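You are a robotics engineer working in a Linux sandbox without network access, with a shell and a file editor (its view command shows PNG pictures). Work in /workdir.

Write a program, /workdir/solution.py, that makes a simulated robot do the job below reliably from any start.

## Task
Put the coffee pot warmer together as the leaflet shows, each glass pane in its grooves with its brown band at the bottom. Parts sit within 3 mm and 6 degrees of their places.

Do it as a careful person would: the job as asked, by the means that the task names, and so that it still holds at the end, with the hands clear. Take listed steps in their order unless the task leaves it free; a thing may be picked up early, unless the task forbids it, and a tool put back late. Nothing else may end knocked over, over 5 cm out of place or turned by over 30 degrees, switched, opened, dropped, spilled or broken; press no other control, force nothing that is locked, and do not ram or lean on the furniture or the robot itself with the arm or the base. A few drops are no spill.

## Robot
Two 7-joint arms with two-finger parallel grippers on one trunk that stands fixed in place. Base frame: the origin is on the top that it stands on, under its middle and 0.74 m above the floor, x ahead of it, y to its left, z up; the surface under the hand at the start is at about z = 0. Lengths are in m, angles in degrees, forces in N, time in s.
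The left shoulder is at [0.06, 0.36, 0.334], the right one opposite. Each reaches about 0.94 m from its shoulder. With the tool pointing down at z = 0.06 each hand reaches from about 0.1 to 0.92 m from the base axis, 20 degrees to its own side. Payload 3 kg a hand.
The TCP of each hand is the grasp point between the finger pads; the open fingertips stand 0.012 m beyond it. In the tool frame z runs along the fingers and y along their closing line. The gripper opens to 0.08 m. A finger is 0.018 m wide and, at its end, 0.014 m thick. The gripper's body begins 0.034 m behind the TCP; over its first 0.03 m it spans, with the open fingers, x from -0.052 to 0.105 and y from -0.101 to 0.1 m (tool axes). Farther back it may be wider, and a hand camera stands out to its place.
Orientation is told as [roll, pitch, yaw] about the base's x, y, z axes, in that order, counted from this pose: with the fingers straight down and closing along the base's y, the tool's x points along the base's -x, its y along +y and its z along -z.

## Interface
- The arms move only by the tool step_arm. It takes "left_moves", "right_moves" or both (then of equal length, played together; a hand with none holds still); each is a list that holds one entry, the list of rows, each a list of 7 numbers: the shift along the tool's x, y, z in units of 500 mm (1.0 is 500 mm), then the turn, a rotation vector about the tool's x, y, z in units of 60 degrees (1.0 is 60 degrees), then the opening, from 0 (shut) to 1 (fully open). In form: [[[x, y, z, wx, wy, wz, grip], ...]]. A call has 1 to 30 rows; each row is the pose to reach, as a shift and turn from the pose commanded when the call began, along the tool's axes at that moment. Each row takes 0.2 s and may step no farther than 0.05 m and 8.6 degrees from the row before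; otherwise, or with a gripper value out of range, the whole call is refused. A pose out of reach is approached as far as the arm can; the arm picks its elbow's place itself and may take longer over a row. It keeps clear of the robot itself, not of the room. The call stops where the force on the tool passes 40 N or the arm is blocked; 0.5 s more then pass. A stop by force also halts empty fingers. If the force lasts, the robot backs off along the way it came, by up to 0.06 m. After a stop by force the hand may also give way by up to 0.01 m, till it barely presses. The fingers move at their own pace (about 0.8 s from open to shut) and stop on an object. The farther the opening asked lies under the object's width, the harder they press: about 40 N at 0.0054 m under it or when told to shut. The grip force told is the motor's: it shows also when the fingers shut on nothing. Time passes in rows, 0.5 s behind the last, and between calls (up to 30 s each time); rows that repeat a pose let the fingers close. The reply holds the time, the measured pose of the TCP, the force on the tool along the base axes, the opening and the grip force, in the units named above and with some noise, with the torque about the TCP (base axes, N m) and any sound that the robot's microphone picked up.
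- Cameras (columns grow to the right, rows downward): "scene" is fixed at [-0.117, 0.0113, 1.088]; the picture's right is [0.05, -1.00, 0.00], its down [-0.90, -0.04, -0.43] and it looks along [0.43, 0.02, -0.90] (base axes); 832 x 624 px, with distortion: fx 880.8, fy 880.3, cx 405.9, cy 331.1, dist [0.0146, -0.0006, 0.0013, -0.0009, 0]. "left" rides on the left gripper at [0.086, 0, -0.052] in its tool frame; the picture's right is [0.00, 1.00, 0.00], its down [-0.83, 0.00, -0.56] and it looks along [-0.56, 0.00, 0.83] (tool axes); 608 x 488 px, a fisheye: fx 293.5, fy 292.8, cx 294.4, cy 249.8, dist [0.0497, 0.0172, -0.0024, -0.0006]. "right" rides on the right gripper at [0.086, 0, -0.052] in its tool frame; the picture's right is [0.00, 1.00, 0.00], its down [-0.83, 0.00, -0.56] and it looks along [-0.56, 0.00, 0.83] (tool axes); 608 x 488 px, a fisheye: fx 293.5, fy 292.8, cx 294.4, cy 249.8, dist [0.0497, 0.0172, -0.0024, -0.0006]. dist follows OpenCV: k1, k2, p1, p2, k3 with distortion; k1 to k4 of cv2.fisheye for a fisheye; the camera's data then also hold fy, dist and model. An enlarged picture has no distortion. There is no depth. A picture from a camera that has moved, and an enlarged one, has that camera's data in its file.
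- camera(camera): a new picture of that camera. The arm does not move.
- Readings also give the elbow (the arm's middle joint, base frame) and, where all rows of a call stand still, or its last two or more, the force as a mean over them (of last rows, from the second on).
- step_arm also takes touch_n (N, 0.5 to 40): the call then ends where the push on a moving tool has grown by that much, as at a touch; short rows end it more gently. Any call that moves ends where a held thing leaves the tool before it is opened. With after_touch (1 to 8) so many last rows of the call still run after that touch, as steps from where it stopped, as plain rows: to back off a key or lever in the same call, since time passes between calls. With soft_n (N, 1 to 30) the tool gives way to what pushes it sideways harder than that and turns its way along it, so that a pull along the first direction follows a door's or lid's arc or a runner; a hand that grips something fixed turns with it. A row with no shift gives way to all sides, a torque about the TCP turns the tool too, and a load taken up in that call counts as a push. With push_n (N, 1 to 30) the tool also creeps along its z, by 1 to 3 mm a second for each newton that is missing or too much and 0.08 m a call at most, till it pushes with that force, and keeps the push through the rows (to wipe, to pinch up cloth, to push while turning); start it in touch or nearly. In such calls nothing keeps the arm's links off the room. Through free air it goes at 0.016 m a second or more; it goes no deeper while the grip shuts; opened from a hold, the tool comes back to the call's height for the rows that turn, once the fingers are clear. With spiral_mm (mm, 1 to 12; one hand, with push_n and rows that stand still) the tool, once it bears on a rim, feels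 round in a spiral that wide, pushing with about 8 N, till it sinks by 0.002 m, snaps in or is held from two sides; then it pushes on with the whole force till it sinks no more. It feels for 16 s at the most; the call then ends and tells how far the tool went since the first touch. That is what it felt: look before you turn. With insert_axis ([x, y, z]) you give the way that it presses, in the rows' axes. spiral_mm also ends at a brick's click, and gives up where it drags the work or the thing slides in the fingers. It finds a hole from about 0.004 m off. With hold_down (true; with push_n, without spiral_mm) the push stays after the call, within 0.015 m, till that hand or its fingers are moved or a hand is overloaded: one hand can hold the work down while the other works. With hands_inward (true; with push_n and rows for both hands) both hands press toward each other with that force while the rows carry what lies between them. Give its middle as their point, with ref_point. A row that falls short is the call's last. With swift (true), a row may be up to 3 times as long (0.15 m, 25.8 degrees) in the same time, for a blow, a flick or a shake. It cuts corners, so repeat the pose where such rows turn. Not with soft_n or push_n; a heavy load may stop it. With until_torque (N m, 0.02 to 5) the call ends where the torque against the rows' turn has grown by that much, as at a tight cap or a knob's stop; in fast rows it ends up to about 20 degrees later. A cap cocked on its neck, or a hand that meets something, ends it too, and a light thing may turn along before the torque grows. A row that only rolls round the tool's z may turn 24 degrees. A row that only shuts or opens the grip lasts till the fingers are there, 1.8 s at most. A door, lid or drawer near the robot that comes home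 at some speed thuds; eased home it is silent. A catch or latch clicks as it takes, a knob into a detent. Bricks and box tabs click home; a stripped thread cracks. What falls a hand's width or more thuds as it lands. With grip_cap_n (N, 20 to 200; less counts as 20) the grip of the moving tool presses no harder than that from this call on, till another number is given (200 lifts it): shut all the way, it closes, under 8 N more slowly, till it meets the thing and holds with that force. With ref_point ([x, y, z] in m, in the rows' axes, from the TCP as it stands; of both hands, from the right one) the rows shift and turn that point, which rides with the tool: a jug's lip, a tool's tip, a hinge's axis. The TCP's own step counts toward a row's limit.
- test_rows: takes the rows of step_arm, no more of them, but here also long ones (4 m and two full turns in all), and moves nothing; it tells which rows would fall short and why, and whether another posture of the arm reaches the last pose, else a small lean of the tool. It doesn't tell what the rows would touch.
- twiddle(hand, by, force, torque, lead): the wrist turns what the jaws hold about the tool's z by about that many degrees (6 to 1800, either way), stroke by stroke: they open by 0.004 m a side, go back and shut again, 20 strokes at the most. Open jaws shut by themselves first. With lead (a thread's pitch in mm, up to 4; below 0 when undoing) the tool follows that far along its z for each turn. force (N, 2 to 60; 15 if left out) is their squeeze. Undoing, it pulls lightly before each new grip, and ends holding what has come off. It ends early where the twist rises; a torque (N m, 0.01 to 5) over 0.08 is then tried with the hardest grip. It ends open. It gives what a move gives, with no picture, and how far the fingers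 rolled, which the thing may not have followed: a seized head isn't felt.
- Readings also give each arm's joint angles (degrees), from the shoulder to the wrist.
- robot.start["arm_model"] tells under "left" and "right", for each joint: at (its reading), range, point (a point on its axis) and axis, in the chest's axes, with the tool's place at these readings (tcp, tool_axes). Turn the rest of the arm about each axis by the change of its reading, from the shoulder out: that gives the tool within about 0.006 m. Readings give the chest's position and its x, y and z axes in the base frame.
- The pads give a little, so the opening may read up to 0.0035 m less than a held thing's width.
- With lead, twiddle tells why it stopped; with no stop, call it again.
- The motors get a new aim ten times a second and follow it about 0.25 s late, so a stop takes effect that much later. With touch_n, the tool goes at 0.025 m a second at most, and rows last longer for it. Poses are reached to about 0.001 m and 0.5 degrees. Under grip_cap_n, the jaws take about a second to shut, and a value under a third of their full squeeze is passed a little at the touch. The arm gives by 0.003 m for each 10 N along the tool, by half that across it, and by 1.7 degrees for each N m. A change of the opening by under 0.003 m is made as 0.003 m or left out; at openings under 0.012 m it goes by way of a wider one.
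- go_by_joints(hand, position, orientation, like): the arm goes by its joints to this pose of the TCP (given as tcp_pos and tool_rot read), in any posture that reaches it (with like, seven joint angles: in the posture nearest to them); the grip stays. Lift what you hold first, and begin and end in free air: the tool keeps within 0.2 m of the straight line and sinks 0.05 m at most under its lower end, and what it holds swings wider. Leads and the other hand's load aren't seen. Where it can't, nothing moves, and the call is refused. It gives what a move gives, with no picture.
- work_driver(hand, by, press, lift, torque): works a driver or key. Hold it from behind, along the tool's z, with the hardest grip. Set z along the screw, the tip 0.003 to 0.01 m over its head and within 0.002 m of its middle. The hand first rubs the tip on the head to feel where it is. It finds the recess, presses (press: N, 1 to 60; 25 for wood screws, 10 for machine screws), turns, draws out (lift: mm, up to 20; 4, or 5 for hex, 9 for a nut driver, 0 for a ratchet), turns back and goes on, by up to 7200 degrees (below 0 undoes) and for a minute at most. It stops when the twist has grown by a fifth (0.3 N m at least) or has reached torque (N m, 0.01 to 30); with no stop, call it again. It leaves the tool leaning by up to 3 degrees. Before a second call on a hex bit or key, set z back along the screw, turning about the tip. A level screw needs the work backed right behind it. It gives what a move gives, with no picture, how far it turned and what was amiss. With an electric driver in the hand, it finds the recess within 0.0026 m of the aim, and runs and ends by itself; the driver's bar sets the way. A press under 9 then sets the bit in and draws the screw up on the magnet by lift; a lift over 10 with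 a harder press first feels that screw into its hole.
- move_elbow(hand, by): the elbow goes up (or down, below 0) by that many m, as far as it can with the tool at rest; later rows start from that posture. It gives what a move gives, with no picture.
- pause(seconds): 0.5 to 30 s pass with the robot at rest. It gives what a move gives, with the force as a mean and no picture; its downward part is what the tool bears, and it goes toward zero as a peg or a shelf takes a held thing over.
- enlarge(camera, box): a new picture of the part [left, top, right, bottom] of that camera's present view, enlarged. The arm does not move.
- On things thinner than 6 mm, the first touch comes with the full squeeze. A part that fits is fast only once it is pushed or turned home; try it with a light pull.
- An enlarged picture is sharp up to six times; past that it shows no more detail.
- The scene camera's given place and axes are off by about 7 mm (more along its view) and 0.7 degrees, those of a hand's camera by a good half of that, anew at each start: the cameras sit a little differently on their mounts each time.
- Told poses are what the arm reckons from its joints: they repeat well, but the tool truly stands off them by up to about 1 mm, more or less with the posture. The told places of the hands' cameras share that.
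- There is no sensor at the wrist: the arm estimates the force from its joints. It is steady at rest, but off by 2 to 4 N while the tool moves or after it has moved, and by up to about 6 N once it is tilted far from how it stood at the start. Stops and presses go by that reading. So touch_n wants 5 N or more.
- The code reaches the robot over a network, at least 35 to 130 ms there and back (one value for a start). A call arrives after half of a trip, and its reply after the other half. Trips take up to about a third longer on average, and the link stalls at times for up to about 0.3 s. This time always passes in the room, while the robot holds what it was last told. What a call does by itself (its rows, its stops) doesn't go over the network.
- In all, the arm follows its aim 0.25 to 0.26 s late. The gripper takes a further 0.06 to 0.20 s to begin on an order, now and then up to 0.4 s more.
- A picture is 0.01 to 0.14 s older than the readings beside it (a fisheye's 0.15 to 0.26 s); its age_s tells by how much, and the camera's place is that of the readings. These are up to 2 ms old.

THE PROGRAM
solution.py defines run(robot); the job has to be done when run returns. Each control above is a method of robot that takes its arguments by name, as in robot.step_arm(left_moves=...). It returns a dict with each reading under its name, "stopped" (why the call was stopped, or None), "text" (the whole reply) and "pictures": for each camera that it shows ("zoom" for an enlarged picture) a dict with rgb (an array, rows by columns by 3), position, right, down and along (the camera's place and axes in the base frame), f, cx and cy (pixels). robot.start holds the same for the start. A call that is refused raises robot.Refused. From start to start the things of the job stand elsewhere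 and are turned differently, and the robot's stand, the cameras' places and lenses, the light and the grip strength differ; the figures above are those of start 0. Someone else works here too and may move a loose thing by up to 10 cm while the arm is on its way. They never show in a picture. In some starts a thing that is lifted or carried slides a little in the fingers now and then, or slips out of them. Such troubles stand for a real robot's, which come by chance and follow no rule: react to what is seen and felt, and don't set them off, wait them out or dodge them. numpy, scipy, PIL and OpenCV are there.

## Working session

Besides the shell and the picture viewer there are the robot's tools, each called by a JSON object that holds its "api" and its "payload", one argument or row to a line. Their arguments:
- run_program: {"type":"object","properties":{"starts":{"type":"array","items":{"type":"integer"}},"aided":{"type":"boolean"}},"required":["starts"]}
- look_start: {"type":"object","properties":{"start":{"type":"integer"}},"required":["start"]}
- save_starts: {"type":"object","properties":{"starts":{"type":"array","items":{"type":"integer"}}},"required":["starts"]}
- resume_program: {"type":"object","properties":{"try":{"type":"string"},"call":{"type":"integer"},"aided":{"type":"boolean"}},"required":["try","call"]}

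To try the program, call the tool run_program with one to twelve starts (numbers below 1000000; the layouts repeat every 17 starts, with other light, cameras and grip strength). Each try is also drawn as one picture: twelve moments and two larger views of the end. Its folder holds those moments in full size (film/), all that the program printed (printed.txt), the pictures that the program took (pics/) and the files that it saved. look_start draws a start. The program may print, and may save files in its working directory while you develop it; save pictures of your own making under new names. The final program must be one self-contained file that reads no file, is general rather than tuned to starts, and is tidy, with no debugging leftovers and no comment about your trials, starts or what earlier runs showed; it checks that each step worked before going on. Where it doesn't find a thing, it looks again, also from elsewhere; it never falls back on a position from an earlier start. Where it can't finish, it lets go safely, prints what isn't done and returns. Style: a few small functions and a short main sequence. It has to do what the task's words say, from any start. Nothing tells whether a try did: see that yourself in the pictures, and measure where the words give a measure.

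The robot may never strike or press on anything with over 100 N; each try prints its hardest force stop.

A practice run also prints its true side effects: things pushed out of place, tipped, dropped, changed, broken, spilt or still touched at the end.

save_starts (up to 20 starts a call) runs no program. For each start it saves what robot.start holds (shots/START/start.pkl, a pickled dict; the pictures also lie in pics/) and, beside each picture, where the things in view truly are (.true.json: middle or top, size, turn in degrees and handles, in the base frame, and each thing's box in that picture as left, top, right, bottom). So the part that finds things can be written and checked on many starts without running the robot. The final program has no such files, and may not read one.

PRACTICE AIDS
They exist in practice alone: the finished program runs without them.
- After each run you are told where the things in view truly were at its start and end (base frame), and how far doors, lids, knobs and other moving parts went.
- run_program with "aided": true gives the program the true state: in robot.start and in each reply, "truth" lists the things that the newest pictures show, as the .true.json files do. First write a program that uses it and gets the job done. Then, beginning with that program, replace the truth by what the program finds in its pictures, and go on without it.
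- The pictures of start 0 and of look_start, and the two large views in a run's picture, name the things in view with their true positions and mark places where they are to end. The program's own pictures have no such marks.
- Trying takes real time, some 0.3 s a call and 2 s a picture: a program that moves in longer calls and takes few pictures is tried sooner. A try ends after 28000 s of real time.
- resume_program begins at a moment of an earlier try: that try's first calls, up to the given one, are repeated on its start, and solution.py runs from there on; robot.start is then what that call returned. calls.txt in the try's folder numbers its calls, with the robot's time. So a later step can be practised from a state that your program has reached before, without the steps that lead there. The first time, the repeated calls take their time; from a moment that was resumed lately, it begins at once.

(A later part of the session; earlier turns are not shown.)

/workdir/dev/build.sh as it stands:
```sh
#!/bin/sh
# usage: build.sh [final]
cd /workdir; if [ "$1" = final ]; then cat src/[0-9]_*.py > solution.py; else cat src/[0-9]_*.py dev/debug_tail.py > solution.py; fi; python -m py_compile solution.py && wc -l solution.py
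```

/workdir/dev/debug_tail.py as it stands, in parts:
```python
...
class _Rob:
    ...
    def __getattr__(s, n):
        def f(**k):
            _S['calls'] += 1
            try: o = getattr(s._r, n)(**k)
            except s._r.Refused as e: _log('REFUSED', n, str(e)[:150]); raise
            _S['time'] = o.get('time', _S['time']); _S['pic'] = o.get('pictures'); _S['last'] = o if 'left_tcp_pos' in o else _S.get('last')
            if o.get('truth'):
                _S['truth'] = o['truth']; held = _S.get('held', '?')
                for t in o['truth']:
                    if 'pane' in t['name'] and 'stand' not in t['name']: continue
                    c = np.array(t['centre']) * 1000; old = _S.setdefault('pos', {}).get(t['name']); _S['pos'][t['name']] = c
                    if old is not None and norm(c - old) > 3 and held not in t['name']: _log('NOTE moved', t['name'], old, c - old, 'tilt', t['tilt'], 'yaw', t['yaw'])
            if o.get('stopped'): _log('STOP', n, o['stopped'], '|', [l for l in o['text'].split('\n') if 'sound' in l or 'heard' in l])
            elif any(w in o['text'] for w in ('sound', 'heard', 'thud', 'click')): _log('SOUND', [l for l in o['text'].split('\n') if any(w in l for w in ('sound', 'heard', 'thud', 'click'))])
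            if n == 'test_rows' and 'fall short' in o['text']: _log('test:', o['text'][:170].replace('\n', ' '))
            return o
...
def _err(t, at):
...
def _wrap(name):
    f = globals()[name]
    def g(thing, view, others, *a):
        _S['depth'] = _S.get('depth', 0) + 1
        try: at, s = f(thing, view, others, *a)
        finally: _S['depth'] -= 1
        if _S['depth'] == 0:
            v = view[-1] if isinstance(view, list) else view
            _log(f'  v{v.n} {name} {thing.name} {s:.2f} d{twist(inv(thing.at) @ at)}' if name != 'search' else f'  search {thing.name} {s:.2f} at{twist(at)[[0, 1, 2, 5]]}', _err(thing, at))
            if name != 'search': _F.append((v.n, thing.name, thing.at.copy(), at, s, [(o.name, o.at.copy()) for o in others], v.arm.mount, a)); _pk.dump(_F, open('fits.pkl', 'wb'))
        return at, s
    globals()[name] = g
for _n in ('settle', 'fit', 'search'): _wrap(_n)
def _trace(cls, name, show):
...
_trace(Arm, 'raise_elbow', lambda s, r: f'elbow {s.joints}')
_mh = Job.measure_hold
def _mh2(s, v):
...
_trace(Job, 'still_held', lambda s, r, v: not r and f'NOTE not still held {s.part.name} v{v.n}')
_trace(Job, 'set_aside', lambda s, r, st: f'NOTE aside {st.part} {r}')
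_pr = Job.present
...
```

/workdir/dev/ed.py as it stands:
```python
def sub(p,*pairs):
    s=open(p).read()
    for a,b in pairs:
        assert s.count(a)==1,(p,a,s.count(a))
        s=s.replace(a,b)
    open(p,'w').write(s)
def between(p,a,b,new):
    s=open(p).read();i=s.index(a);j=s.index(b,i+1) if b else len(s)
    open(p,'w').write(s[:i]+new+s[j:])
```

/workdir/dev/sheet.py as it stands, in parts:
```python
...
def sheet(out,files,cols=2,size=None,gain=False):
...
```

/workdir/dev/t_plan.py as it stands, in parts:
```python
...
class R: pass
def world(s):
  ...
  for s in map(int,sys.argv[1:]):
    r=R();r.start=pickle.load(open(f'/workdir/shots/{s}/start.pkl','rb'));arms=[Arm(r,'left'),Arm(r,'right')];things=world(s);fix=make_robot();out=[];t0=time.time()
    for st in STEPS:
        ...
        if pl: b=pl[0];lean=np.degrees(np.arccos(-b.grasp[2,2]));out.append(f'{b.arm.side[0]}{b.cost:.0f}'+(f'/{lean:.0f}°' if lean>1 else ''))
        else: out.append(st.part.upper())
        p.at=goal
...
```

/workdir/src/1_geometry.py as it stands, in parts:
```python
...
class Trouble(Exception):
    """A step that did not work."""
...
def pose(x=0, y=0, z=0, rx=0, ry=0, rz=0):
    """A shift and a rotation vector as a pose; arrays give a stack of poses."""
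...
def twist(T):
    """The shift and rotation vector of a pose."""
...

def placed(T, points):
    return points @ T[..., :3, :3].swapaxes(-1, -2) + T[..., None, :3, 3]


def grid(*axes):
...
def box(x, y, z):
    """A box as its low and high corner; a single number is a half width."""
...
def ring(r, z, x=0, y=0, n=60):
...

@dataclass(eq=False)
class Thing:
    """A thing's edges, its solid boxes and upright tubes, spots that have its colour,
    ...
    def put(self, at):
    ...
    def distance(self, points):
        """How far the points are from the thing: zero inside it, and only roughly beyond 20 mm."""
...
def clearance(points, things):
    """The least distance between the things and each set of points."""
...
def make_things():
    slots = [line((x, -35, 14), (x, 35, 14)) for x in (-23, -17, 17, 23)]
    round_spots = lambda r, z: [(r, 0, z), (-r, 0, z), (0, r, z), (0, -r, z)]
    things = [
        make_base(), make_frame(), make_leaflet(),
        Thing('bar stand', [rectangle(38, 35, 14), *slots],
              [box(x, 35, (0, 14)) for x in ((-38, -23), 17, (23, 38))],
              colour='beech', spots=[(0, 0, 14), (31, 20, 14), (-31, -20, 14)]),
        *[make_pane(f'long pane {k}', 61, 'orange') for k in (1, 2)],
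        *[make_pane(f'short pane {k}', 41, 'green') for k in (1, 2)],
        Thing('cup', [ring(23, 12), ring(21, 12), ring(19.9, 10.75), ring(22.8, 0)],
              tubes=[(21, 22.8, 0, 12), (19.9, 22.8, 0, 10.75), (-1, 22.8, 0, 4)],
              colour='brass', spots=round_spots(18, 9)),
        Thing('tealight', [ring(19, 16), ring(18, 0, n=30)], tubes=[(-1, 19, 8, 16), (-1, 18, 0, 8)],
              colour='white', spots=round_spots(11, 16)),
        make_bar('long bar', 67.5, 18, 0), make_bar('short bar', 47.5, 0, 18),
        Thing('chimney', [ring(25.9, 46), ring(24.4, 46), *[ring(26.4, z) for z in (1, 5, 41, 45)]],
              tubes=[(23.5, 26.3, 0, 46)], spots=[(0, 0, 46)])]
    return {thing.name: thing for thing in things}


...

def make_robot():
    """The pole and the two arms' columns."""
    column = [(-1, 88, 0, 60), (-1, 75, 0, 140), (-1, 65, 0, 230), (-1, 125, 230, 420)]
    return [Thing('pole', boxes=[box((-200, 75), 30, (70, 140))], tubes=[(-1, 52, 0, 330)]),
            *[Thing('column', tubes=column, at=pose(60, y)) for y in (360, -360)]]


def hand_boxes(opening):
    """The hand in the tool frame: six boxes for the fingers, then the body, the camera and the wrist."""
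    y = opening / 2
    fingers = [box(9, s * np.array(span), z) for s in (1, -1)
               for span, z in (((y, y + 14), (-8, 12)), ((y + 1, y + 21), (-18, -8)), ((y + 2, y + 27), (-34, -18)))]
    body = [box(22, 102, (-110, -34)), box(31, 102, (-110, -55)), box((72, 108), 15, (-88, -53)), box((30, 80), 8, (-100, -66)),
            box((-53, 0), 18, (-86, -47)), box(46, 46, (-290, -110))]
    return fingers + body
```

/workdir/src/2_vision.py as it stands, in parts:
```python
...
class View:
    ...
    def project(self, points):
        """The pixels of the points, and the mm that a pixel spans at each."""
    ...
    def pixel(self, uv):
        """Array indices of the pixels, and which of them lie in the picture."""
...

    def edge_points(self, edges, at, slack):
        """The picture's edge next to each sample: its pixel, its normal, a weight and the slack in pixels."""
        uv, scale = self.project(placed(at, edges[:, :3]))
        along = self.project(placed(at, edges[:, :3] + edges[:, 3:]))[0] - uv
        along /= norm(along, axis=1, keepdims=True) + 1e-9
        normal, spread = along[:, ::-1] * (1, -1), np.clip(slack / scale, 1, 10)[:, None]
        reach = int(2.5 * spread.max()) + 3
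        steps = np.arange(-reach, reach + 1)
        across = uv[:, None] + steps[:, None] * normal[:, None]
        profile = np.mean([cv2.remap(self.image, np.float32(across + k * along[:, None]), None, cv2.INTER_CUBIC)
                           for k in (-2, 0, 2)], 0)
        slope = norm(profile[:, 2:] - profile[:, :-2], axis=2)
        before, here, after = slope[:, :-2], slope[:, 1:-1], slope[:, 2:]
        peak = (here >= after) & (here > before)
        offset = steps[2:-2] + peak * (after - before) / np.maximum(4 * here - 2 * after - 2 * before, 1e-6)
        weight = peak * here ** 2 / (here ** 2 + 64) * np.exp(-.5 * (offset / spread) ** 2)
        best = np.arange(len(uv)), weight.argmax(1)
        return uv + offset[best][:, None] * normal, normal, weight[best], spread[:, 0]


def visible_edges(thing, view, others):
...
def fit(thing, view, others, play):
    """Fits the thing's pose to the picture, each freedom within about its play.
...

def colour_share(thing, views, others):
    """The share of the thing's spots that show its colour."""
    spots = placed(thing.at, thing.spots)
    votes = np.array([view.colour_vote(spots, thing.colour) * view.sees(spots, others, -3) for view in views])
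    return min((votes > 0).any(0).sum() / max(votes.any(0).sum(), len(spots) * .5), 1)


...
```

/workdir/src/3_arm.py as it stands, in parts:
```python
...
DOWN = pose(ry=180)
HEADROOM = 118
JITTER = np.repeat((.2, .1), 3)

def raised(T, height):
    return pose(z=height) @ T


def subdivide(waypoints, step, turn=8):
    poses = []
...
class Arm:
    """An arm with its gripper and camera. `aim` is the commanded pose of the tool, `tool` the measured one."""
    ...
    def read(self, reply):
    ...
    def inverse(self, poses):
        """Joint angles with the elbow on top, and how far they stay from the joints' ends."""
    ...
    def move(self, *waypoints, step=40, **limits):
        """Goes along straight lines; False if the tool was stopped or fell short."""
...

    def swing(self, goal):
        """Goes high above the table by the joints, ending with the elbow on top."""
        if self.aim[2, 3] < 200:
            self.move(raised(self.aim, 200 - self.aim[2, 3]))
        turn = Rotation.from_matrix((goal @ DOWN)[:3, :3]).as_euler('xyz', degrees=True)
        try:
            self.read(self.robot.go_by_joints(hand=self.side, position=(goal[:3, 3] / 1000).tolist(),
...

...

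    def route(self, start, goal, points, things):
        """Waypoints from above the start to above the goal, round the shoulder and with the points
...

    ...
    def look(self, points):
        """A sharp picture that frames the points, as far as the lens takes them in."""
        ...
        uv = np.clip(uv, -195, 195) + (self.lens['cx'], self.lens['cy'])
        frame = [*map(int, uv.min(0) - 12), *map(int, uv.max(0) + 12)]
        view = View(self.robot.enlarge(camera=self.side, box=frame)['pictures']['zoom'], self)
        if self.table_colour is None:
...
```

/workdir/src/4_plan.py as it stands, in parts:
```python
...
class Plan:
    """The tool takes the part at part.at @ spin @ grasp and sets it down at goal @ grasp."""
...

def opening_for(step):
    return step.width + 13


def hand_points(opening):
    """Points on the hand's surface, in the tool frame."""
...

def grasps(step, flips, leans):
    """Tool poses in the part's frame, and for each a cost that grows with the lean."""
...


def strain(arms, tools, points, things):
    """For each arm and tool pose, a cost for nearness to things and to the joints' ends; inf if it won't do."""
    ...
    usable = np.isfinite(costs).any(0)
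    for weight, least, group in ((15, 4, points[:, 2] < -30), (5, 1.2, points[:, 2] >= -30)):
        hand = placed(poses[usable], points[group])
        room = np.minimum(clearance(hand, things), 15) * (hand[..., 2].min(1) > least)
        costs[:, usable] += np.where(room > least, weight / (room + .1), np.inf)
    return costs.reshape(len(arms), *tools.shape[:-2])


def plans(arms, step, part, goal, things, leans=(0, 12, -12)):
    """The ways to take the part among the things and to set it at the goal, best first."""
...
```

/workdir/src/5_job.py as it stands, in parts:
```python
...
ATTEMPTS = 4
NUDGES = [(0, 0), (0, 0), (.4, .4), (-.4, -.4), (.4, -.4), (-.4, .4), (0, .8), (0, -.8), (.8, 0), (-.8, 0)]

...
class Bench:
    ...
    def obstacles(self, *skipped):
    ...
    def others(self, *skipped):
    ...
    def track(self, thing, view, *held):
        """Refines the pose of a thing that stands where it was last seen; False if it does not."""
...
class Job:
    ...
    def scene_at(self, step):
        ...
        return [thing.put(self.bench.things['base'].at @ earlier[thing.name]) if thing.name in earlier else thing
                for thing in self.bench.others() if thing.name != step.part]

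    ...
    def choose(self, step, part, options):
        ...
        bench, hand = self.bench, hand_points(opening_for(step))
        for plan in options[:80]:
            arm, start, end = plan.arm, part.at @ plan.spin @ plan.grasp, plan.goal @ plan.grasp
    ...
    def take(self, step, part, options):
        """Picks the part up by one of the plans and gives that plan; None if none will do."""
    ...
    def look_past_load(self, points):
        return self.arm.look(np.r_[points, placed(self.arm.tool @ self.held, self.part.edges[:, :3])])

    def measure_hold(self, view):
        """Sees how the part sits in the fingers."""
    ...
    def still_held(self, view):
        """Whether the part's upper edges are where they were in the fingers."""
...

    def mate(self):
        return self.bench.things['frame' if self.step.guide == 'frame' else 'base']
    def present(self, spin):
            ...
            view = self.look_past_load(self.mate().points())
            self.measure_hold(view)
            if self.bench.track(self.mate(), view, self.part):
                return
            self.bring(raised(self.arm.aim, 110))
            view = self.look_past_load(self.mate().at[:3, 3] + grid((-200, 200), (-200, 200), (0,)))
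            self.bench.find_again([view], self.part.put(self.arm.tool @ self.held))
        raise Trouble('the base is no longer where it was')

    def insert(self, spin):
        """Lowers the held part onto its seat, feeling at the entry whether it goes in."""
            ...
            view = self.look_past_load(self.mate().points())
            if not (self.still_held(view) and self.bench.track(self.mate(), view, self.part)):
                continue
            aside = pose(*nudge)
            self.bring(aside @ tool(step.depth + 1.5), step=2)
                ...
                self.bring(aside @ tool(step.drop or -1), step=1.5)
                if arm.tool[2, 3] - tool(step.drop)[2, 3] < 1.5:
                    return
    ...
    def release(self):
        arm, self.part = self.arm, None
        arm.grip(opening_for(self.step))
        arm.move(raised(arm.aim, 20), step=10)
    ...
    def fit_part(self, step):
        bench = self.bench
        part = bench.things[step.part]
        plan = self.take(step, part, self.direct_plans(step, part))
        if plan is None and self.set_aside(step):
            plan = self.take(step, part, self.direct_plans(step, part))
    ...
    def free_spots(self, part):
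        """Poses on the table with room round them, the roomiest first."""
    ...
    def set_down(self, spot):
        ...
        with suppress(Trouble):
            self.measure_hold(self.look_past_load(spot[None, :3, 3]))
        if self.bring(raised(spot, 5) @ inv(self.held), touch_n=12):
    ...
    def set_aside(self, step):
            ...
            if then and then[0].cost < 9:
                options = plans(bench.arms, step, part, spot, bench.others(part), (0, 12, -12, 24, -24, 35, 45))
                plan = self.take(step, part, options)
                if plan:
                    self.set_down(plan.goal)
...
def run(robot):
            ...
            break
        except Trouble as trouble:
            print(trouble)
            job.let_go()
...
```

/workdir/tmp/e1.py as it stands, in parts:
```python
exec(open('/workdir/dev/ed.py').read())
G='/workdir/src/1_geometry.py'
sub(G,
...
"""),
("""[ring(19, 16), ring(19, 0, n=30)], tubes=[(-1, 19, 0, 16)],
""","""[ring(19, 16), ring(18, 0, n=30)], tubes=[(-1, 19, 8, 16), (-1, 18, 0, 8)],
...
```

View /workdir/tmp/a.png

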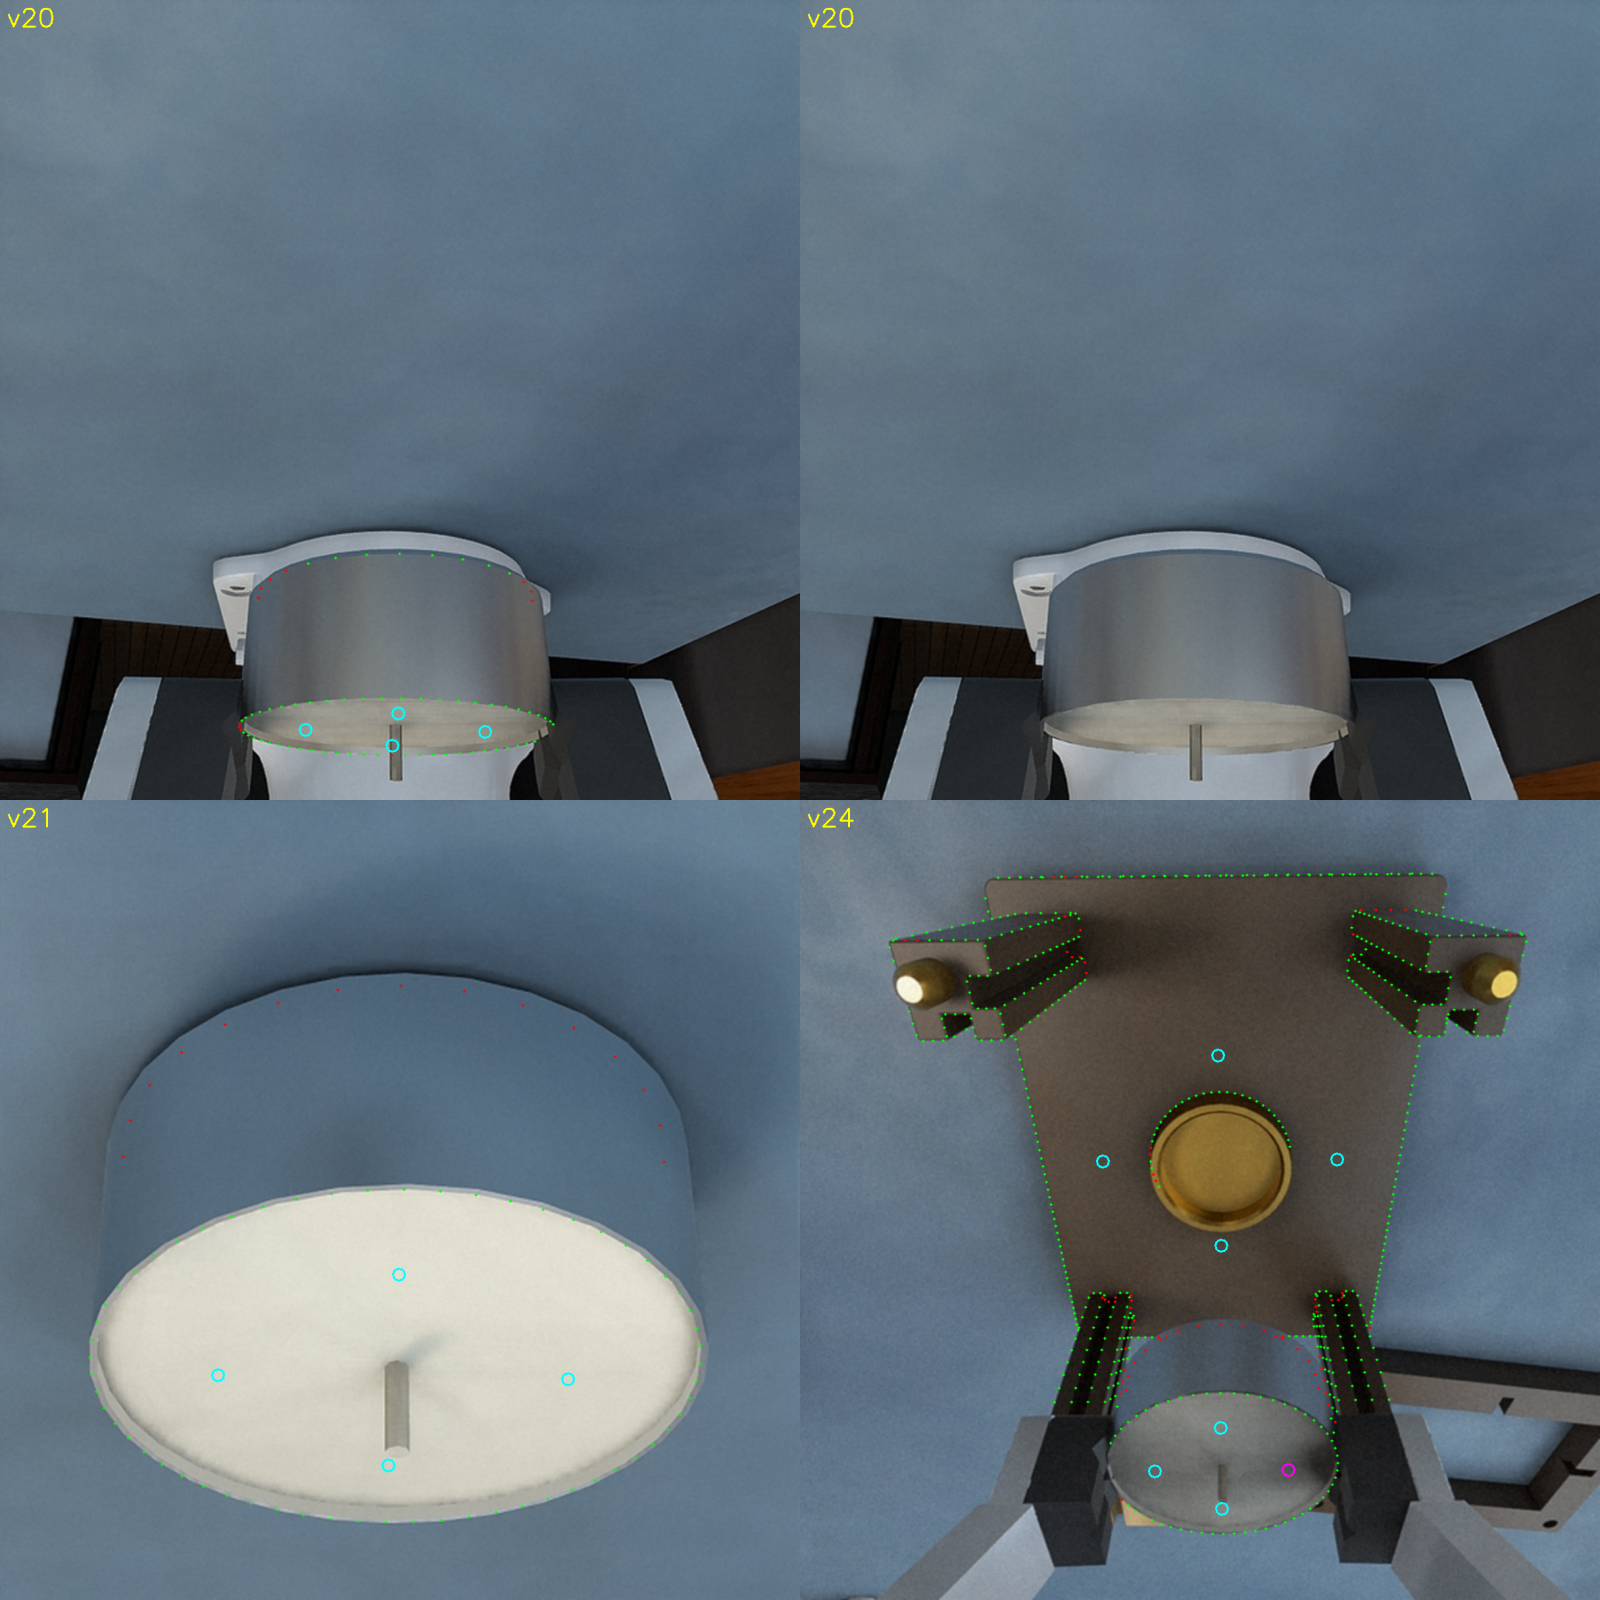

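```bash
cd /workdir; export OMP_NUM_THREADS=1; cat > tmp/e2.py <<'EOF'
exec(open('/workdir/dev/ed.py').read())
G,V,A,P,J=[f'/workdir/src/{n}.py' for n in ('1_geometry','2_vision','3_arm','4_plan','5_job')]
sub(G,("[ring(19, 16), ring(18, 0, n=30)], tubes=[(-1, 19, 8, 16), (-1, 18, 0, 8)],","[ring(19, 16), ring(19, 0, n=30)], tubes=[(-1, 19, 0, 16)],"),
("(-1, 125, 230, 420)]","(-1, 98, 230, 420)]"),
("""def placed(T, points):""","""def raised(T, height):
    return pose(z=height) @ T


def placed(T, points):"""))
sub(A,("""def raised(T, height):
    return pose(z=height) @ T


""",""),("HEADROOM = 118","HEADROOM = 126"))
sub(V,("""    def edge_points(self""","""    def steps_at(self, points):
        \"\"\"From 0 to 1: how strong an edge runs across the picture at each point.\"\"\"
        slope = (cv2.Sobel(self.image, cv2.CV_32F, 0, 1, scale=.25) ** 2).sum(2)
        steps = cv2.blur(maximum_filter1d(slope / (slope + 100), 5, axis=0), (3, 3))
        return steps[self.pixel(self.project(points)[0])[0]]

    def edge_points(self"""),
("""def colour_share(""","""def find_in_fingers(part, view):
    \"\"\"The pose of a held part, which may have slid down or tilted between the pads, and its support.\"\"\"
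    across, tool = replace(part, edges=[part.edges[abs(part.edges[:, 4]) > .5]]), view.hand.at
    shift, drop, tilt = grid(np.arange(-5, 5.1, .5), np.arange(-4, 22, .5), np.arange(-8, 9)).T
    poses = raised(tool @ pose(shift, ry=tilt) @ inv(tool) @ part.at, -drop)
    score = view.steps_at(placed(poses, visible_edges(across, view, [])[:, :3])).sum(1)
    score -= .4 * abs(shift) + .7 * abs(drop) ** .5 + 1.5 * abs(tilt) ** .5
    at, _ = fit(across.put(poses[score.argmax()]), view, [], (1, .3, 1, .01, .01, .01))
    return fit(part.put(at), view, [], (.01, 1, .01, .3, .01, .01 if part.tubes else .3))


def colour_share("""))
between(A,"    def swing(self","    def route(self",'''    def drawn_in(self, T):
        """The pose moved high up and to a radius at which the arm can swing round freely."""
        out = T[:2, 3] - self.shoulder
        return pose(*out * (np.clip(norm(out), 330, 430) / norm(out) - 1), max(300 - T[2, 3], 0)) @ T

    def swing(self, goal):
        """Goes high above the table by the joints, ending with the elbow on top."""
        via = goal
        if norm((goal - self.aim)[:3, 3]) > 30:
            self.move(raised(self.aim, max(200 - self.aim[2, 3], 0)), self.drawn_in(self.aim))
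            via = self.drawn_in(goal)
        turn = Rotation.from_matrix((via @ DOWN)[:3, :3]).as_euler('xyz', degrees=True)
        try:
            self.read(self.robot.go_by_joints(hand=self.side, position=(via[:3, 3] / 1000).tolist(),
                                              orientation=turn.tolist(), like=self.inverse(via)[0][0].tolist()))
        except self.robot.Refused:
            return False
        self.aim = via if norm(twist(inv(via) @ self.tool)) < 5 else self.tool
        return self.aim is goal or self.aim is via and self.move(goal)

    def park(self):
        spot = pose(-40, 735 * self.sign, 340, rz=105 * self.sign) @ DOWN
        if norm(twist(inv(spot) @ self.tool)) > 5 and not self.swing(spot):
            self.move(*self.route(self.aim, spot, np.zeros((1, 3)), []), spot)

''')
sub(A,("""        frame = [*map(int, uv.min(0) - 12), *map(int, uv.max(0) + 12)]
""","""        middle, half = (uv.min(0) + uv.max(0)) / 2, np.maximum(np.ptp(uv, axis=0) / 2 + 12, 70)
        middle = np.clip(middle, half, self.lens['rgb'].shape[1::-1] - half)
        frame = [*map(int, middle - half), *map(int, middle + half)]
"""))
between(P,"@dataclass(eq=False)\nclass Step","@dataclass(eq=False)\nclass Plan",'''STEEP = (0, 12, -12, 24, -24, 35, -35, 45)
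KEEP_OUT = [Thing('column', tubes=[(-1, 104, 0, 150), (-1, 74, 150, 250)], at=pose(60, y)) for y in (360, -360)]


@dataclass(eq=False)
class Step:
    """A step of the leaflet: where the part goes on the base and how it may be held."""
    part: str
    goal: np.ndarray
    depth: float      # from where the part begins to enter down to its seat
    width: float      # of the part between the fingers
    opening: float
    holds: list       # x and y of the fingers on the part, and the height of their tips
    guide: str = 'base'
    drop: float = 0   # it is let go this far above its seat
    leans: tuple = STEEP[:3]
    skews: tuple = (0,)   # by which the closing fingers may turn the part


PANE = dict(depth=70, width=4, opening=17, holds=[(x, 0, 51) for x in (0, 25, -25)], leans=STEEP)
BAR = dict(width=5, opening=28, guide='frame', skews=(0, 25, -25))
BAR_HOLDS = [(x, 0, tip) for off, tip in ((19, 3), (19, 9), (38, 3)) for x in (off, -off)]
STEPS = [
    Step('cup', pose(z=10.4), 3.6, 46, 59, [(0, 0, 5.3), (0, 0, 2.2)]),
    Step('tealight', pose(z=14.4), 8, 38, 51, [(0, 0, 8.5), (0, 0, 2.2)], 'cup', drop=1),
    Step('chimney', pose(z=14), 14.5, 52.8, 66, [(0, 0, 28)], 'cup'),
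    Step('long pane 1', pose(0, 45, 14), **PANE),
    Step('long pane 2', pose(0, -45, 14), **PANE),
    Step('short pane 1', pose(65, 0, 14, rz=90), **PANE),
    Step('short pane 2', pose(-65, 0, 14, rz=90), **PANE),
    Step('frame', pose(z=84), 9.2, 19, 32, [(x, 45.5, 2.5) for x in (0, 20, -20)]),
    Step('long bar', pose(z=90), 10, holds=[(0, 0, 3), (0, 0, 9), *BAR_HOLDS, (55, 0, 3), (-55, 0, 3)], **BAR),
    Step('short bar', pose(z=90, rz=90), 18, holds=BAR_HOLDS, **BAR)]


''')
sub(P,("""def opening_for(step):
    return step.width + 13


""",""))
between(P,"def grasps(","def strain(",'''def grasps(step, flips):
    """Tool poses in the part's frame, how the closing fingers turn the part, and a cost for each."""
    hold, flip, lean, skew = grid(np.arange(len(step.holds)), flips, step.leans, step.skews).T
    (x, y, tip), sin, cos = np.array(step.holds)[hold].T, np.sin(np.radians(lean)), np.cos(np.radians(lean))
    tools = pose(x, y, tip + 12 * cos + 9 * abs(sin), rz=flip) @ pose(3 * sin, ry=lean) @ DOWN
    return tools, pose(x, y, rz=skew) @ pose(-x, -y), hold / 2 + abs(lean) / 5 + abs(skew) / 3


''')
between(P,"def plans(",None,'''def plans(arms, step, part, goal, things):
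    """The ways to take the part among the things and to set it at the goal, best first."""
    spins = pose(rz=np.arange(0, 360, 15 if part.tubes else 180))
    tools, skews, costs = grasps(step, (0,) if part.tubes else (0, 180))
    points, things, turns = hand_points(step.opening), things + KEEP_OUT, spins @ skews[:, None]
    taking = strain(arms, part.at @ turns @ tools[:, None], points, things)
    setting = strain(arms, raised(goal, step.drop) @ spins @ tools[:, None], points, things)
    jammed = (skews[:, None, 0, 1] != 0) & (clearance(placed(part.at @ turns, part.edges[:, :3]), things) < 2)
    costs = costs[:, None] + taking + setting.min(2, keepdims=True)
    found = [Plan(costs[a, g, s], arms[a], turns[g, s], tools[g], goal @ spins[setting[a, g].argmin()])
             for a, g, s in np.argwhere(np.isfinite(costs) & ~jammed)]
    return sorted(found, key=lambda plan: plan.cost)


''')
s=open(J).read().replace('opening_for(self.step)','self.step.opening').replace('opening_for(step)','step.opening');open(J,'w').write(s)
between(J,"    def measure_hold(","    def mate(",'''    def see_hold(self, view):
        """How the part sits in the fingers."""
        at, support = find_in_fingers(self.part.put(self.arm.tool @ self.held), view)
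        if support < FOUND - .1:
            raise Trouble(f'the {self.part.name} is not seen in the fingers')
        return inv(self.arm.tool) @ at

    def load(self):
        return self.part.put(self.arm.tool @ self.held)

''')
sub(J,("options[:80]","options[:30]"),
("""        return self.arm.look(np.r_[points, placed(self.arm.tool @ self.held, self.part.edges[:, :3])])
""","""        return self.arm.look(np.r_[points, self.load().points(), self.load().points() - (0, 0, 15)])
"""),
("""            self.measure_hold(view)
            if self.bench.track(self.mate(), view, self.part):
""","""            self.held = self.see_hold(view)
            if self.bench.track(self.mate(), view, self.load()):
"""),
("self.part.put(self.arm.tool @ self.held))\n        raise Trouble('the base is no","self.load())\n        raise Trouble('the base is no"),
("""            if not (self.still_held(view) and self.bench.track(self.mate(), view, self.part)):
                continue
""","""            slid = (self.see_hold(view) - self.held)[2, 3] > 1.2
            if slid or not self.bench.track(self.mate(), view, self.load()):
                continue
"""),
("- tool(step.drop)[2, 3] < 1.5:","- tool(step.drop)[2, 3] < 2.2:"),
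("self.measure_hold(self.look_past_load(spot[None, :3, 3]))","self.held = self.see_hold(self.look_past_load(spot[None, :3, 3]))"),
("NUDGES = [(0, 0), (0, 0), (.4","NUDGES = [(0, 0), (0, 0), (0, 0), (.4"),
("""        part = bench.things[step.part]
        for spot in self.free_spots(part):
""","""        part, loose = bench.things[step.part], replace(step, leans=STEEP)
        if not plans(bench.arms, loose, part, part.at, bench.others(part)):
            return False
        for spot in self.free_spots(part):
"""),
("""                options = plans(bench.arms, step, part, spot, bench.others(part), (0, 12, -12, 24, -24, 35, 45))
                plan = self.take(step, part, options)
""","""                plan = self.take(step, part, plans(bench.arms, loose, part, spot, bench.others(part)))
"""),
("""        except Trouble as trouble:
            print(trouble)""","""        except (Trouble, robot.Refused) as trouble:
            print(trouble)"""))
D='/workdir/dev/debug_tail.py'
between(D,"_mh = Job.measure_hold","_trace(Job, 'set_aside'",'''_trace(Job, 'see_hold', lambda s, r, v: norm(twist(inv(s.held) @ r)[[0, 2, 4]]) > 2.5 and f"NOTE hold {s.part.name} v{v.n} {twist(inv(s.held) @ r)[[0, 2, 4]]} {_err(s.part, s.arm.tool @ r)}")
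''')
sub(D,("for _n in ('settle', 'fit', 'search')","for _n in ('settle', 'fit', 'search', 'find_in_fingers')"),
("    def g(thing, view, others, *a):","    def g(thing, view, *a):\n        others = a[0] if a else []"),("f(thing, view, others, *a)","f(thing, view, *a)"),("v.arm.mount, a))","v.arm.mount, a[1:]))"),
("if old is not None and norm(c - old) > 3 and held not in t['name']:","if old is not None and norm(c - old) > 3 and held not in t['name'] and norm(c - old - (0, 0, 16)) > 3:"))
sub('/workdir/dev/t_plan.py',("        else: out.append(st.part.upper())","        else:\n            pl=plans(arms,replace(st,leans=STEEP),p,p.at,oth);out.append(st.part.upper()+(f'(aside {pl[0].arm.side[0]}{pl[0].cost:.0f})' if pl else '(NONE)'))"))
EOF
python tmp/e2.py; dev/build.sh; (python dev/t_plan.py 0 1 2 3 4 5 6 7 8 > tmp/p1.txt &) ; python dev/t_plan.py 9 10 11 12 13 14 15 16 > tmp/p2.txt; sleep 20; cat tmp/p1.txt tmp/p2.txt
```

```text
1164 solution.py
0 r10 l7 r8 r5 l6 r6 r4 l4 l11/12° l5 11s
1 l8 l6 CHIMNEY(aside r12) r5 r6 r6 r4 l4 LONG BAR(aside l21) l11/12° 19s
2 r9 r9 r8 r5 l5 r6 r4 l4 l23/12° l6 8s
3 l7 r8 r8 l5 l5 l5 r5 l10/12° l15 l9 9s
4 CUP(aside l10) l6 r7 l5 l5 l5 l5 l6 l10 SHORT BAR(NONE) 13s
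5 r7 l8/12° r5 l5 l5 l5 r4 l4 l21/12° l7 9s
6 r13/12° r6 l5 r7 r5 SHORT PANE 1(NONE) r7 r5 r8 r6 10s
7 r7 TEALIGHT(aside r16) r8/12° r5 r5 r5 r4 r4 r8 r6 11s
9 r12/12° l6 r9/12° l6 l6 l9 l5 l4 l24/12° SHORT BAR(NONE) 12s
10 r8 TEALIGHT(NONE) r5 r5 l5 r6 r4 l4 l6 l20/12° 12s
11 r8 l9/12° r5 l5 l5 l6 r5 l5 l8 l8 10s
12 r11 l6 r9 l5 l5 l5 r4 l4 l11 r16/12° 9s
13 l11/12° l9 l8/12° l5 l7 l6 l4 r9 l21/12° SHORT BAR(aside r20) 11s
14 r12/12° TEALIGHT(NONE) r8/12° l6 l5 l8 r5 l5 l6 l17 11s
15 l8 r6 CHIMNEY(aside l14) r5 r5 r6 r4 r5 r20/12° l6 9s
16 l8 r6 r6 r5 r5 r6 r4 l4 l8 l8 9s
```

```bash
cd /workdir; export OMP_NUM_THREADS=1; tail -1 tmp/p1.txt; cat > dev/t_hard.py <<'EOF'
import sys; B=sys.argv[1:]; sys.argv=['x']; __name__='m'
exec(open('/workdir/dev/t_plan.py').read())
def setup(s,name):
    r=R();r.start=pickle.load(open(f'/workdir/shots/{s}/start.pkl','rb'));arms=[Arm(r,'left'),Arm(r,'right')];things=world(s)
    for st in STEPS:
        if st.part==name: break
        things[st.part].at=things['base'].at@st.goal
    p=things[name];return arms,st,p,make_robot()+[t for t in things.values() if t is not p],things
def report(s,name):
    arms,st,p,oth,things=setup(s,name)
    print('L',s,name,twist(p.at)[[0,1,5]],'dist to shoulders',[round(norm(p.at[:2,3]-a.shoulder)) for a in arms],'base',twist(things['base'].at)[[0,1,5]],
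      'near',[(t.name,round(float(clearance(p.points(),[t])))) for t in oth if clearance(p.points(),[t])<90])
    st=replace(st,leans=(0,12,-12,24,-24,35,-35,45,55),skews=(0,25,-25,40,-40) if 'bar' in name else (0,))
    spins=pose(rz=np.arange(0,360,15 if p.tubes else 180));tools,skews,costs=grasps(st,(0,) if p.tubes else (0,180))
    par=grid(np.arange(len(st.holds)),(0,) if p.tubes else (0,180),st.leans,st.skews)
    P=(p.at@spins@(skews@tools)[:,None]).reshape(-1,4,4);par=np.c_[np.repeat(par,len(spins),0),np.tile(np.arange(len(spins)),len(par))]
    pts=hand_points(st.opening);H=placed(P,pts)
    ko=clearance(H,KEEP_OUT);body=clearance(H[:,pts[:,2]<-30],oth);fing=clearance(H[:,pts[:,2]>=-30],oth);low=H[...,2].min(1)
    for a in arms:
        m0=a.inverse(P)[1];m1=a.inverse(raised(P,115))[1]
        q=np.min([ko-4,body-4,fing*3-3,m0-3,m1-3,low*10-12],0)
        for k in np.argsort(-q)[:2]: print('  ',a.side,st.holds[int(par[k,0])],par[k,1:],f'keep{ko[k]:.0f} body{body[k]:.0f} fing{fing[k]:.0f} low{low[k]:.1f} m{m0[k]:.0f},{m1[k]:.0f}')
if B:
  for b in B: s,n=b.split(':');report(int(s),n)
EOF
python dev/t_hard.py "4:short bar" "6:short pane 1" "9:short bar" "10:tealight" "14:tealight"
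```

```text
8 r10 l6 l5 l5 l5 l5 l4 l5 LONG BAR(NONE) SHORT BAR(aside l14) 22s
L 4 short bar [ 203. -380.  102.] dist to shoulders [754, 144] base [ 315. -130.  -90.] near [('column', 33), ('bar stand', 36)]
   left (38, 0, 3) [180   0  40   1] keep1 body10 fing21 low3.0 m5,13
   left (-38, 0, 3) [ 0  0 40  0] keep1 body10 fing21 low3.0 m5,13
   right (19, 0, 9) [ 0 55 40  1] keep20 body11 fing22 low6.8 m14,10
   right (-19, 0, 9) [180  55  40   0] keep20 body11 fing22 low6.8 m14,10
L 6 short pane 1 [ 230.  280. -108.] dist to shoulders [188, 662] base [315.  70. -90.] near [('column', 61), ('short pane 2', 36), ('long bar', 58), ('pane stand', 0)]
   left (25, 0, 51) [ 0 55  0  0] keep3 body5 fing6 low54.8 m8,4
   left (-25, 0, 51) [180  55   0   1] keep3 body5 fing6 low54.8 m8,4
   right (0, 0, 51) [0 0 0 0] keep0 body9 fing9 low57.0 m32,32
   right (0, 0, 51) [0 0 0 1] keep0 body9 fing9 low57.0 m59,62
L 9 short bar [ 225. -279.   14.] dist to shoulders [660, 184] base [ 265. -130.  -90.] near [('column', 20), ('base', 54), ('frame', 89), ('bar stand', 2), ('long pane 1', 83), ('long pane 2', 84), ('short pane 1', 68)]
   left (19, 0, 3) [  0 -12 -40   0] keep0 body0 fing3 low3.0 m51,57
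   left (19, 0, 3) [  0 -12 -40   1] keep0 body0 fing0 low3.0 m49,56
   right (19, 0, 9) [  0  55 -40   0] keep51 body0 fing4 low6.8 m19,13
   right (-38, 0, 3) [180  45   0   1] keep59 body0 fing13 low3.0 m20,17
L 10 tealight [  78.  240. -179.] dist to shoulders [121, 600] base [315. -30. -90.] near [('column', 14)]
   left (0, 0, 8.5) [ 0 55  0  7] keep0 body15 fing20 low6.3 m10,5
   left (0, 0, 8.5) [ 0 55  0  9] keep0 body19 fing3 low6.3 m8,3
   right (0, 0, 8.5) [  0 -35   0  19] keep2 body8 fing20 low5.0 m38,40
   right (0, 0, 8.5) [ 0 55  0  7] keep0 body15 fing20 low6.3 m13,21
L 14 tealight [80. 47. 88.] dist to shoulders [314, 407] base [215. -80. -90.] near [('pole', 20), ('base', 68)]
   left (0, 0, 2.2) [0 0 0 2] keep134 body0 fing0 low2.2 m13,2
   left (0, 0, 2.2) [  0 -12   0   3] keep126 body0 fing0 low2.2 m14,9
   right (0, 0, 8.5) [  0 -35   0  11] keep20 body3 fing8 low5.0 m34,36
   right (0, 0, 8.5) [  0 -35   0  10] keep21 body3 fing18 low5.0 m40,43
```

```bash
cd /workdir; export OMP_NUM_THREADS=1; python dev/t_hard.py "8:long bar"; python - <<'EOF'
import sys;sys.path.insert(0,'dev')
from sheet import sheet
import glob
print(glob.glob('shots/9/pics/*'))
sheet('tmp/show.png',[glob.glob(f'shots/{s}/pics/*scene*.png')[0] for s in (4,6,8,9,10,14)],3,640)
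EOF
```

```text
L 8 long bar [ 404. -159.   81.] dist to shoulders [623, 399] base [ 315. -130.  -90.] near [('base', 17), ('frame', 70), ('long pane 1', 34), ('short pane 1', 39), ('short pane 2', 61), ('cup', 64), ('tealight', 68), ('short bar', 65), ('chimney', 60)]
   left (55, 0, 3) [  0  45 -40   0] keep252 body13 fing9 low3.0 m56,60
   left (-55, 0, 3) [180  45 -40   1] keep252 body13 fing9 low3.0 m56,60
   right (55, 0, 3) [  0  45 -40   0] keep252 body13 fing9 low3.0 m59,60
   right (-55, 0, 3) [180  45 -40   1] keep252 body13 fing9 low3.0 m59,60
['shots/9/pics/000_scene.png', 'shots/9/pics/000_left.json', 'shots/9/pics/000_left.png', 'shots/9/pics/000_scene.json', 'shots/9/pics/000_scene.true.json', 'shots/9/pics/000_right.true.json', 'shots/9/pics/000_right.png', 'shots/9/pics/000_left.true.json', 'shots/9/pics/000_right.json']
```

View /workdir/tmp/show.png

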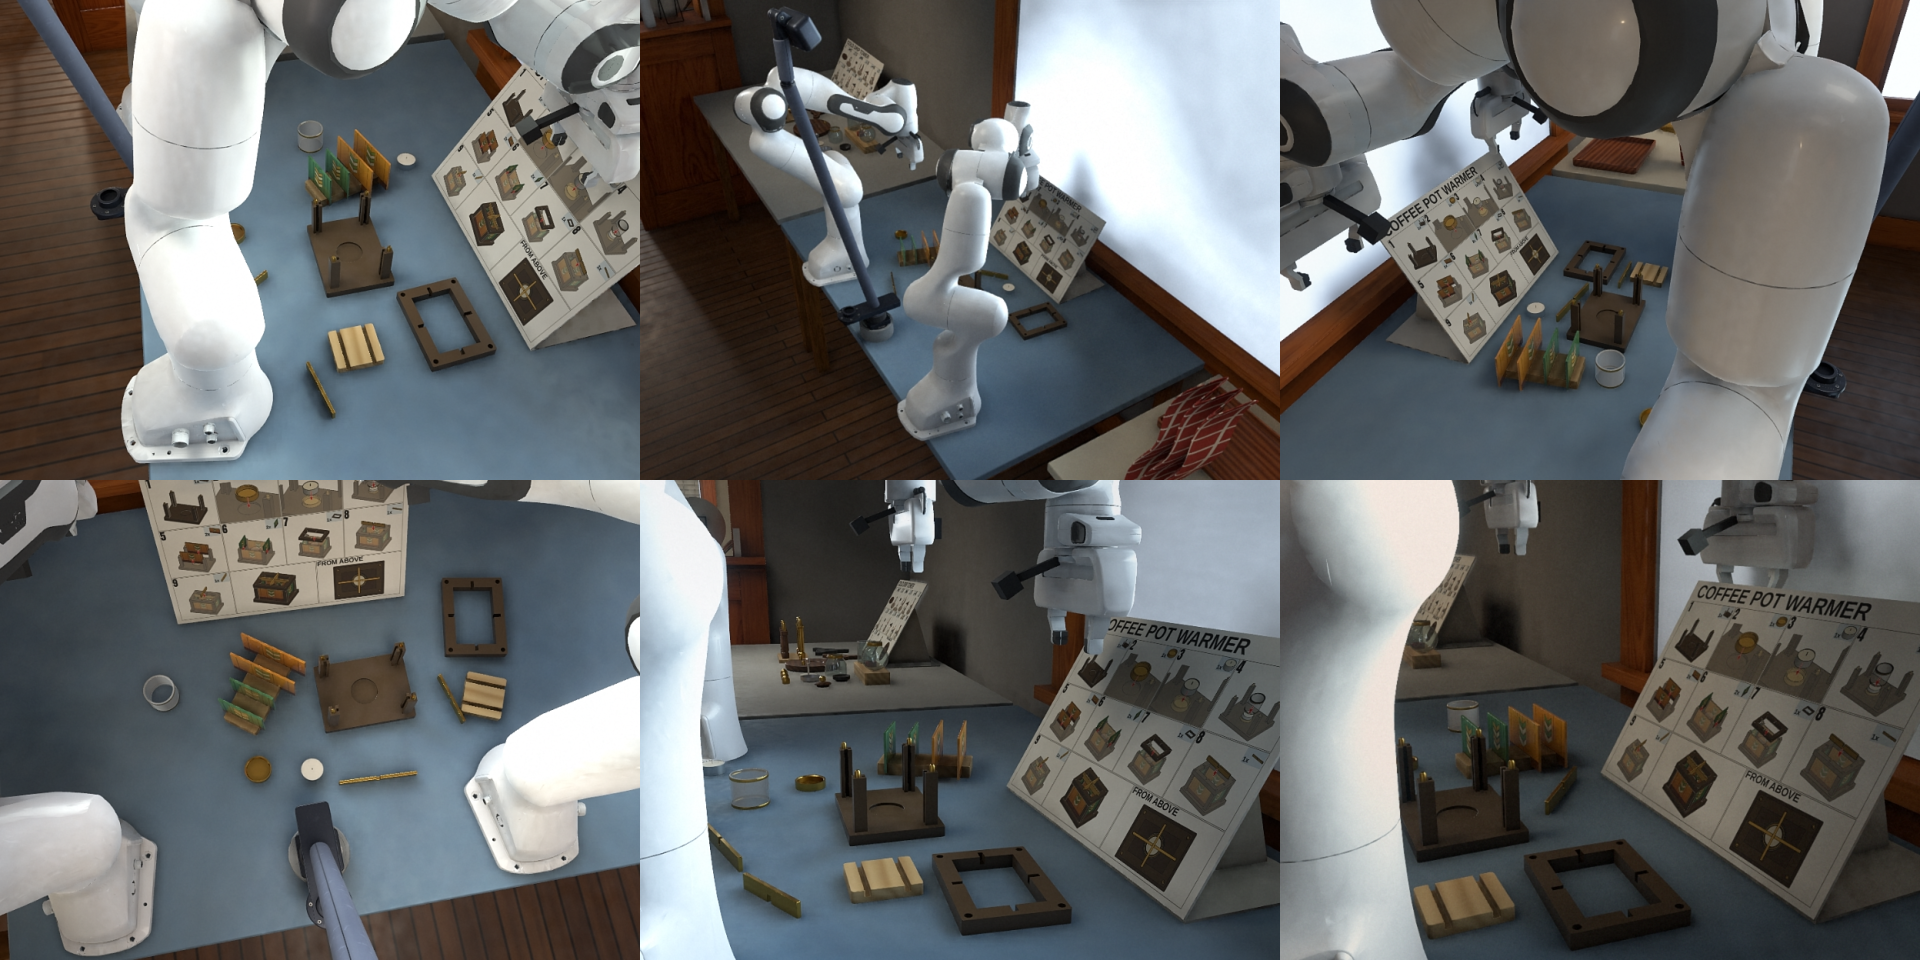

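```bash
cd /workdir; export OMP_NUM_THREADS=1; cat > tmp/e3.py <<'EOF'
exec(open('/workdir/dev/ed.py').read())
G,V,A,P,J=[f'/workdir/src/{n}.py' for n in ('1_geometry','2_vision','3_arm','4_plan','5_job')]
sub(P,("""KEEP_OUT = [Thing('column', tubes=[(-1, 104, 0, 150), (-1, 74, 150, 250)], at=pose(60, y)) for y in (360, -360)]
""","""KEEP_OUT = make_robot(16)
"""),
("""    for weight, least, group in""","""    hand = placed(poses[usable], points)
    intruding = sum((thing.distance(hand) < 4).sum(-1) for thing in KEEP_OUT)
    costs[:, usable] += np.where(intruding < 60, 4 * intruding ** .5, np.inf)
    for weight, least, group in"""),
("""        hand = placed(poses[usable], points[group])
        room = np.minimum(clearance(hand, things), 15) * (hand[..., 2].min(1) > least)
""","""        room = np.minimum(clearance(hand[:, group], things), 15) * (hand[:, group, 2].min(1) > least)
"""),
("points, things, turns = hand_points(step.opening), things + KEEP_OUT, spins @ skews[:, None]","points, turns = hand_points(step.opening), spins @ skews[:, None]"))
between(G,"def make_robot(","def hand_boxes(",'''def make_robot(margin=0):
    """The pole and the two arms' columns."""
    column = [(-1, 88 + margin, 0, 60), (-1, 75 + 1.8 * margin, 0, 145), (-1, 65 + margin / 2, 0, 250), (-1, 98, 250, 420)]
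    return [Thing('pole', boxes=[box((-200, 75), 30, (70, 140))], tubes=[(-1, 52, 0, 330)]),
            *[Thing('column', tubes=column, at=pose(60, y)) for y in (360, -360)]]


''')
sub(J,("for thing in self.bench.others() if thing.name != step.part]","for thing in self.bench.obstacles() if thing.name != step.part]"),
("part, part.at, bench.others(part))","part, part.at, bench.obstacles(part))"),("part, spot, bench.others(part)))","part, spot, bench.obstacles(part)))"))
between('/workdir/dev/t_plan.py',"    for st in STEPS:\n        p=",None,'''    def desc(b): lean=np.degrees(np.arccos(-b.grasp[2,2]));return f'{b.arm.side[0]}{b.cost:.0f}'+(f'/{lean:.0f}°' if lean>1 else '')+('T' if abs(b.spin[0,1])>.1 and 'bar' in st.part else '')
    start={n:t.at for n,t in things.items()}
    for st in STEPS:
        p=things[st.part];oth=[t for t in things.values() if t is not p];goal=things['base'].at@st.goal
        pl=plans(arms,st,p,goal,oth)
        o=desc(pl[0]) if pl else '-'
        if not pl or pl[0].cost>15:
            pl=plans(arms,replace(st,leans=STEEP),p,raised(p.at,100),[t.put(start[t.name]) for t in oth]);o=st.part.upper()+f'({o}; early {desc(pl[0]) if pl else None})'
        out.append(o);p.at=goal
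    print(s,' '.join(out),f'{time.time()-t0:.0f}s',flush=True)
''')
EOF
python tmp/e3.py; dev/build.sh; python dev/t_plan.py 1 2 3 4 5 6 7 8 > tmp/p1.txt & python dev/t_plan.py 9 10 12 13 14 15 > tmp/p2.txt; wait; cat tmp/p1.txt tmp/p2.txt
```

```text
1166 solution.py
1 l8 l6 CHIMNEY(l27/12°; early l12/35°) r5 r6 r6 r4 l4 LONG BAR(-; early l19/24°) l10/12° 19s
2 r9 r9 r8 r5 l5 r6 r4 l4 LONG BAR(l23/12°T; early l25T) l6 16s
3 l7 r8 r8 l5 l5 l5 r5 l10/12° l14T l8 11s
4 l15/12° l6 r7 l5 l5 l5 l5 l6 l9 SHORT BAR(-; early l78T) 14s
5 r7 l8/12° r5 l5 l5 l5 r4 l4 LONG BAR(l21/12°T; early l14/24°) l7 17s
6 r13/12° r6 l5 r7 r5 SHORT PANE 1(r38; early r28/35°) r7 r5 r8 r6 10s
7 r7 TEALIGHT(r22/12°; early r16/35°) r8/12° r5 r5 r5 r4 r4 r8 r6 13s
8 r10 l6 l5 l5 l5 l5 l4 l5 LONG BAR(-; early l8) SHORT BAR(-; early l10) 20s
9 r12/12° l6 r9/12° l6 l6 l9 l5 l4 LONG BAR(l24/12°T; early l9) SHORT BAR(-; early None) 21s
10 r8 TEALIGHT(-; early r25/35°) r5 r5 l5 r6 r4 l4 l6 SHORT BAR(l19/12°T; early l23T) 18s
12 r11 l6 r9 l5 l5 l5 r4 l4 l11 SHORT BAR(r16/12°T; early r13T) 14s
13 l11/12° l9 l8/12° l5 l7 l6 l4 r9 LONG BAR(l21/12°T; early l5) SHORT BAR(-; early r20/45°) 20s
14 r12/12° TEALIGHT(r40/12°; early r19/35°) r8/12° l6 l5 l8 r5 l5 l6 SHORT BAR(l17T; early l17/12°) 14s
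15 l8 r6 CHIMNEY(-; early l14/35°) r5 r5 r6 r4 r5 LONG BAR(r19/12°T; early r20/12°T) l6 18s
```

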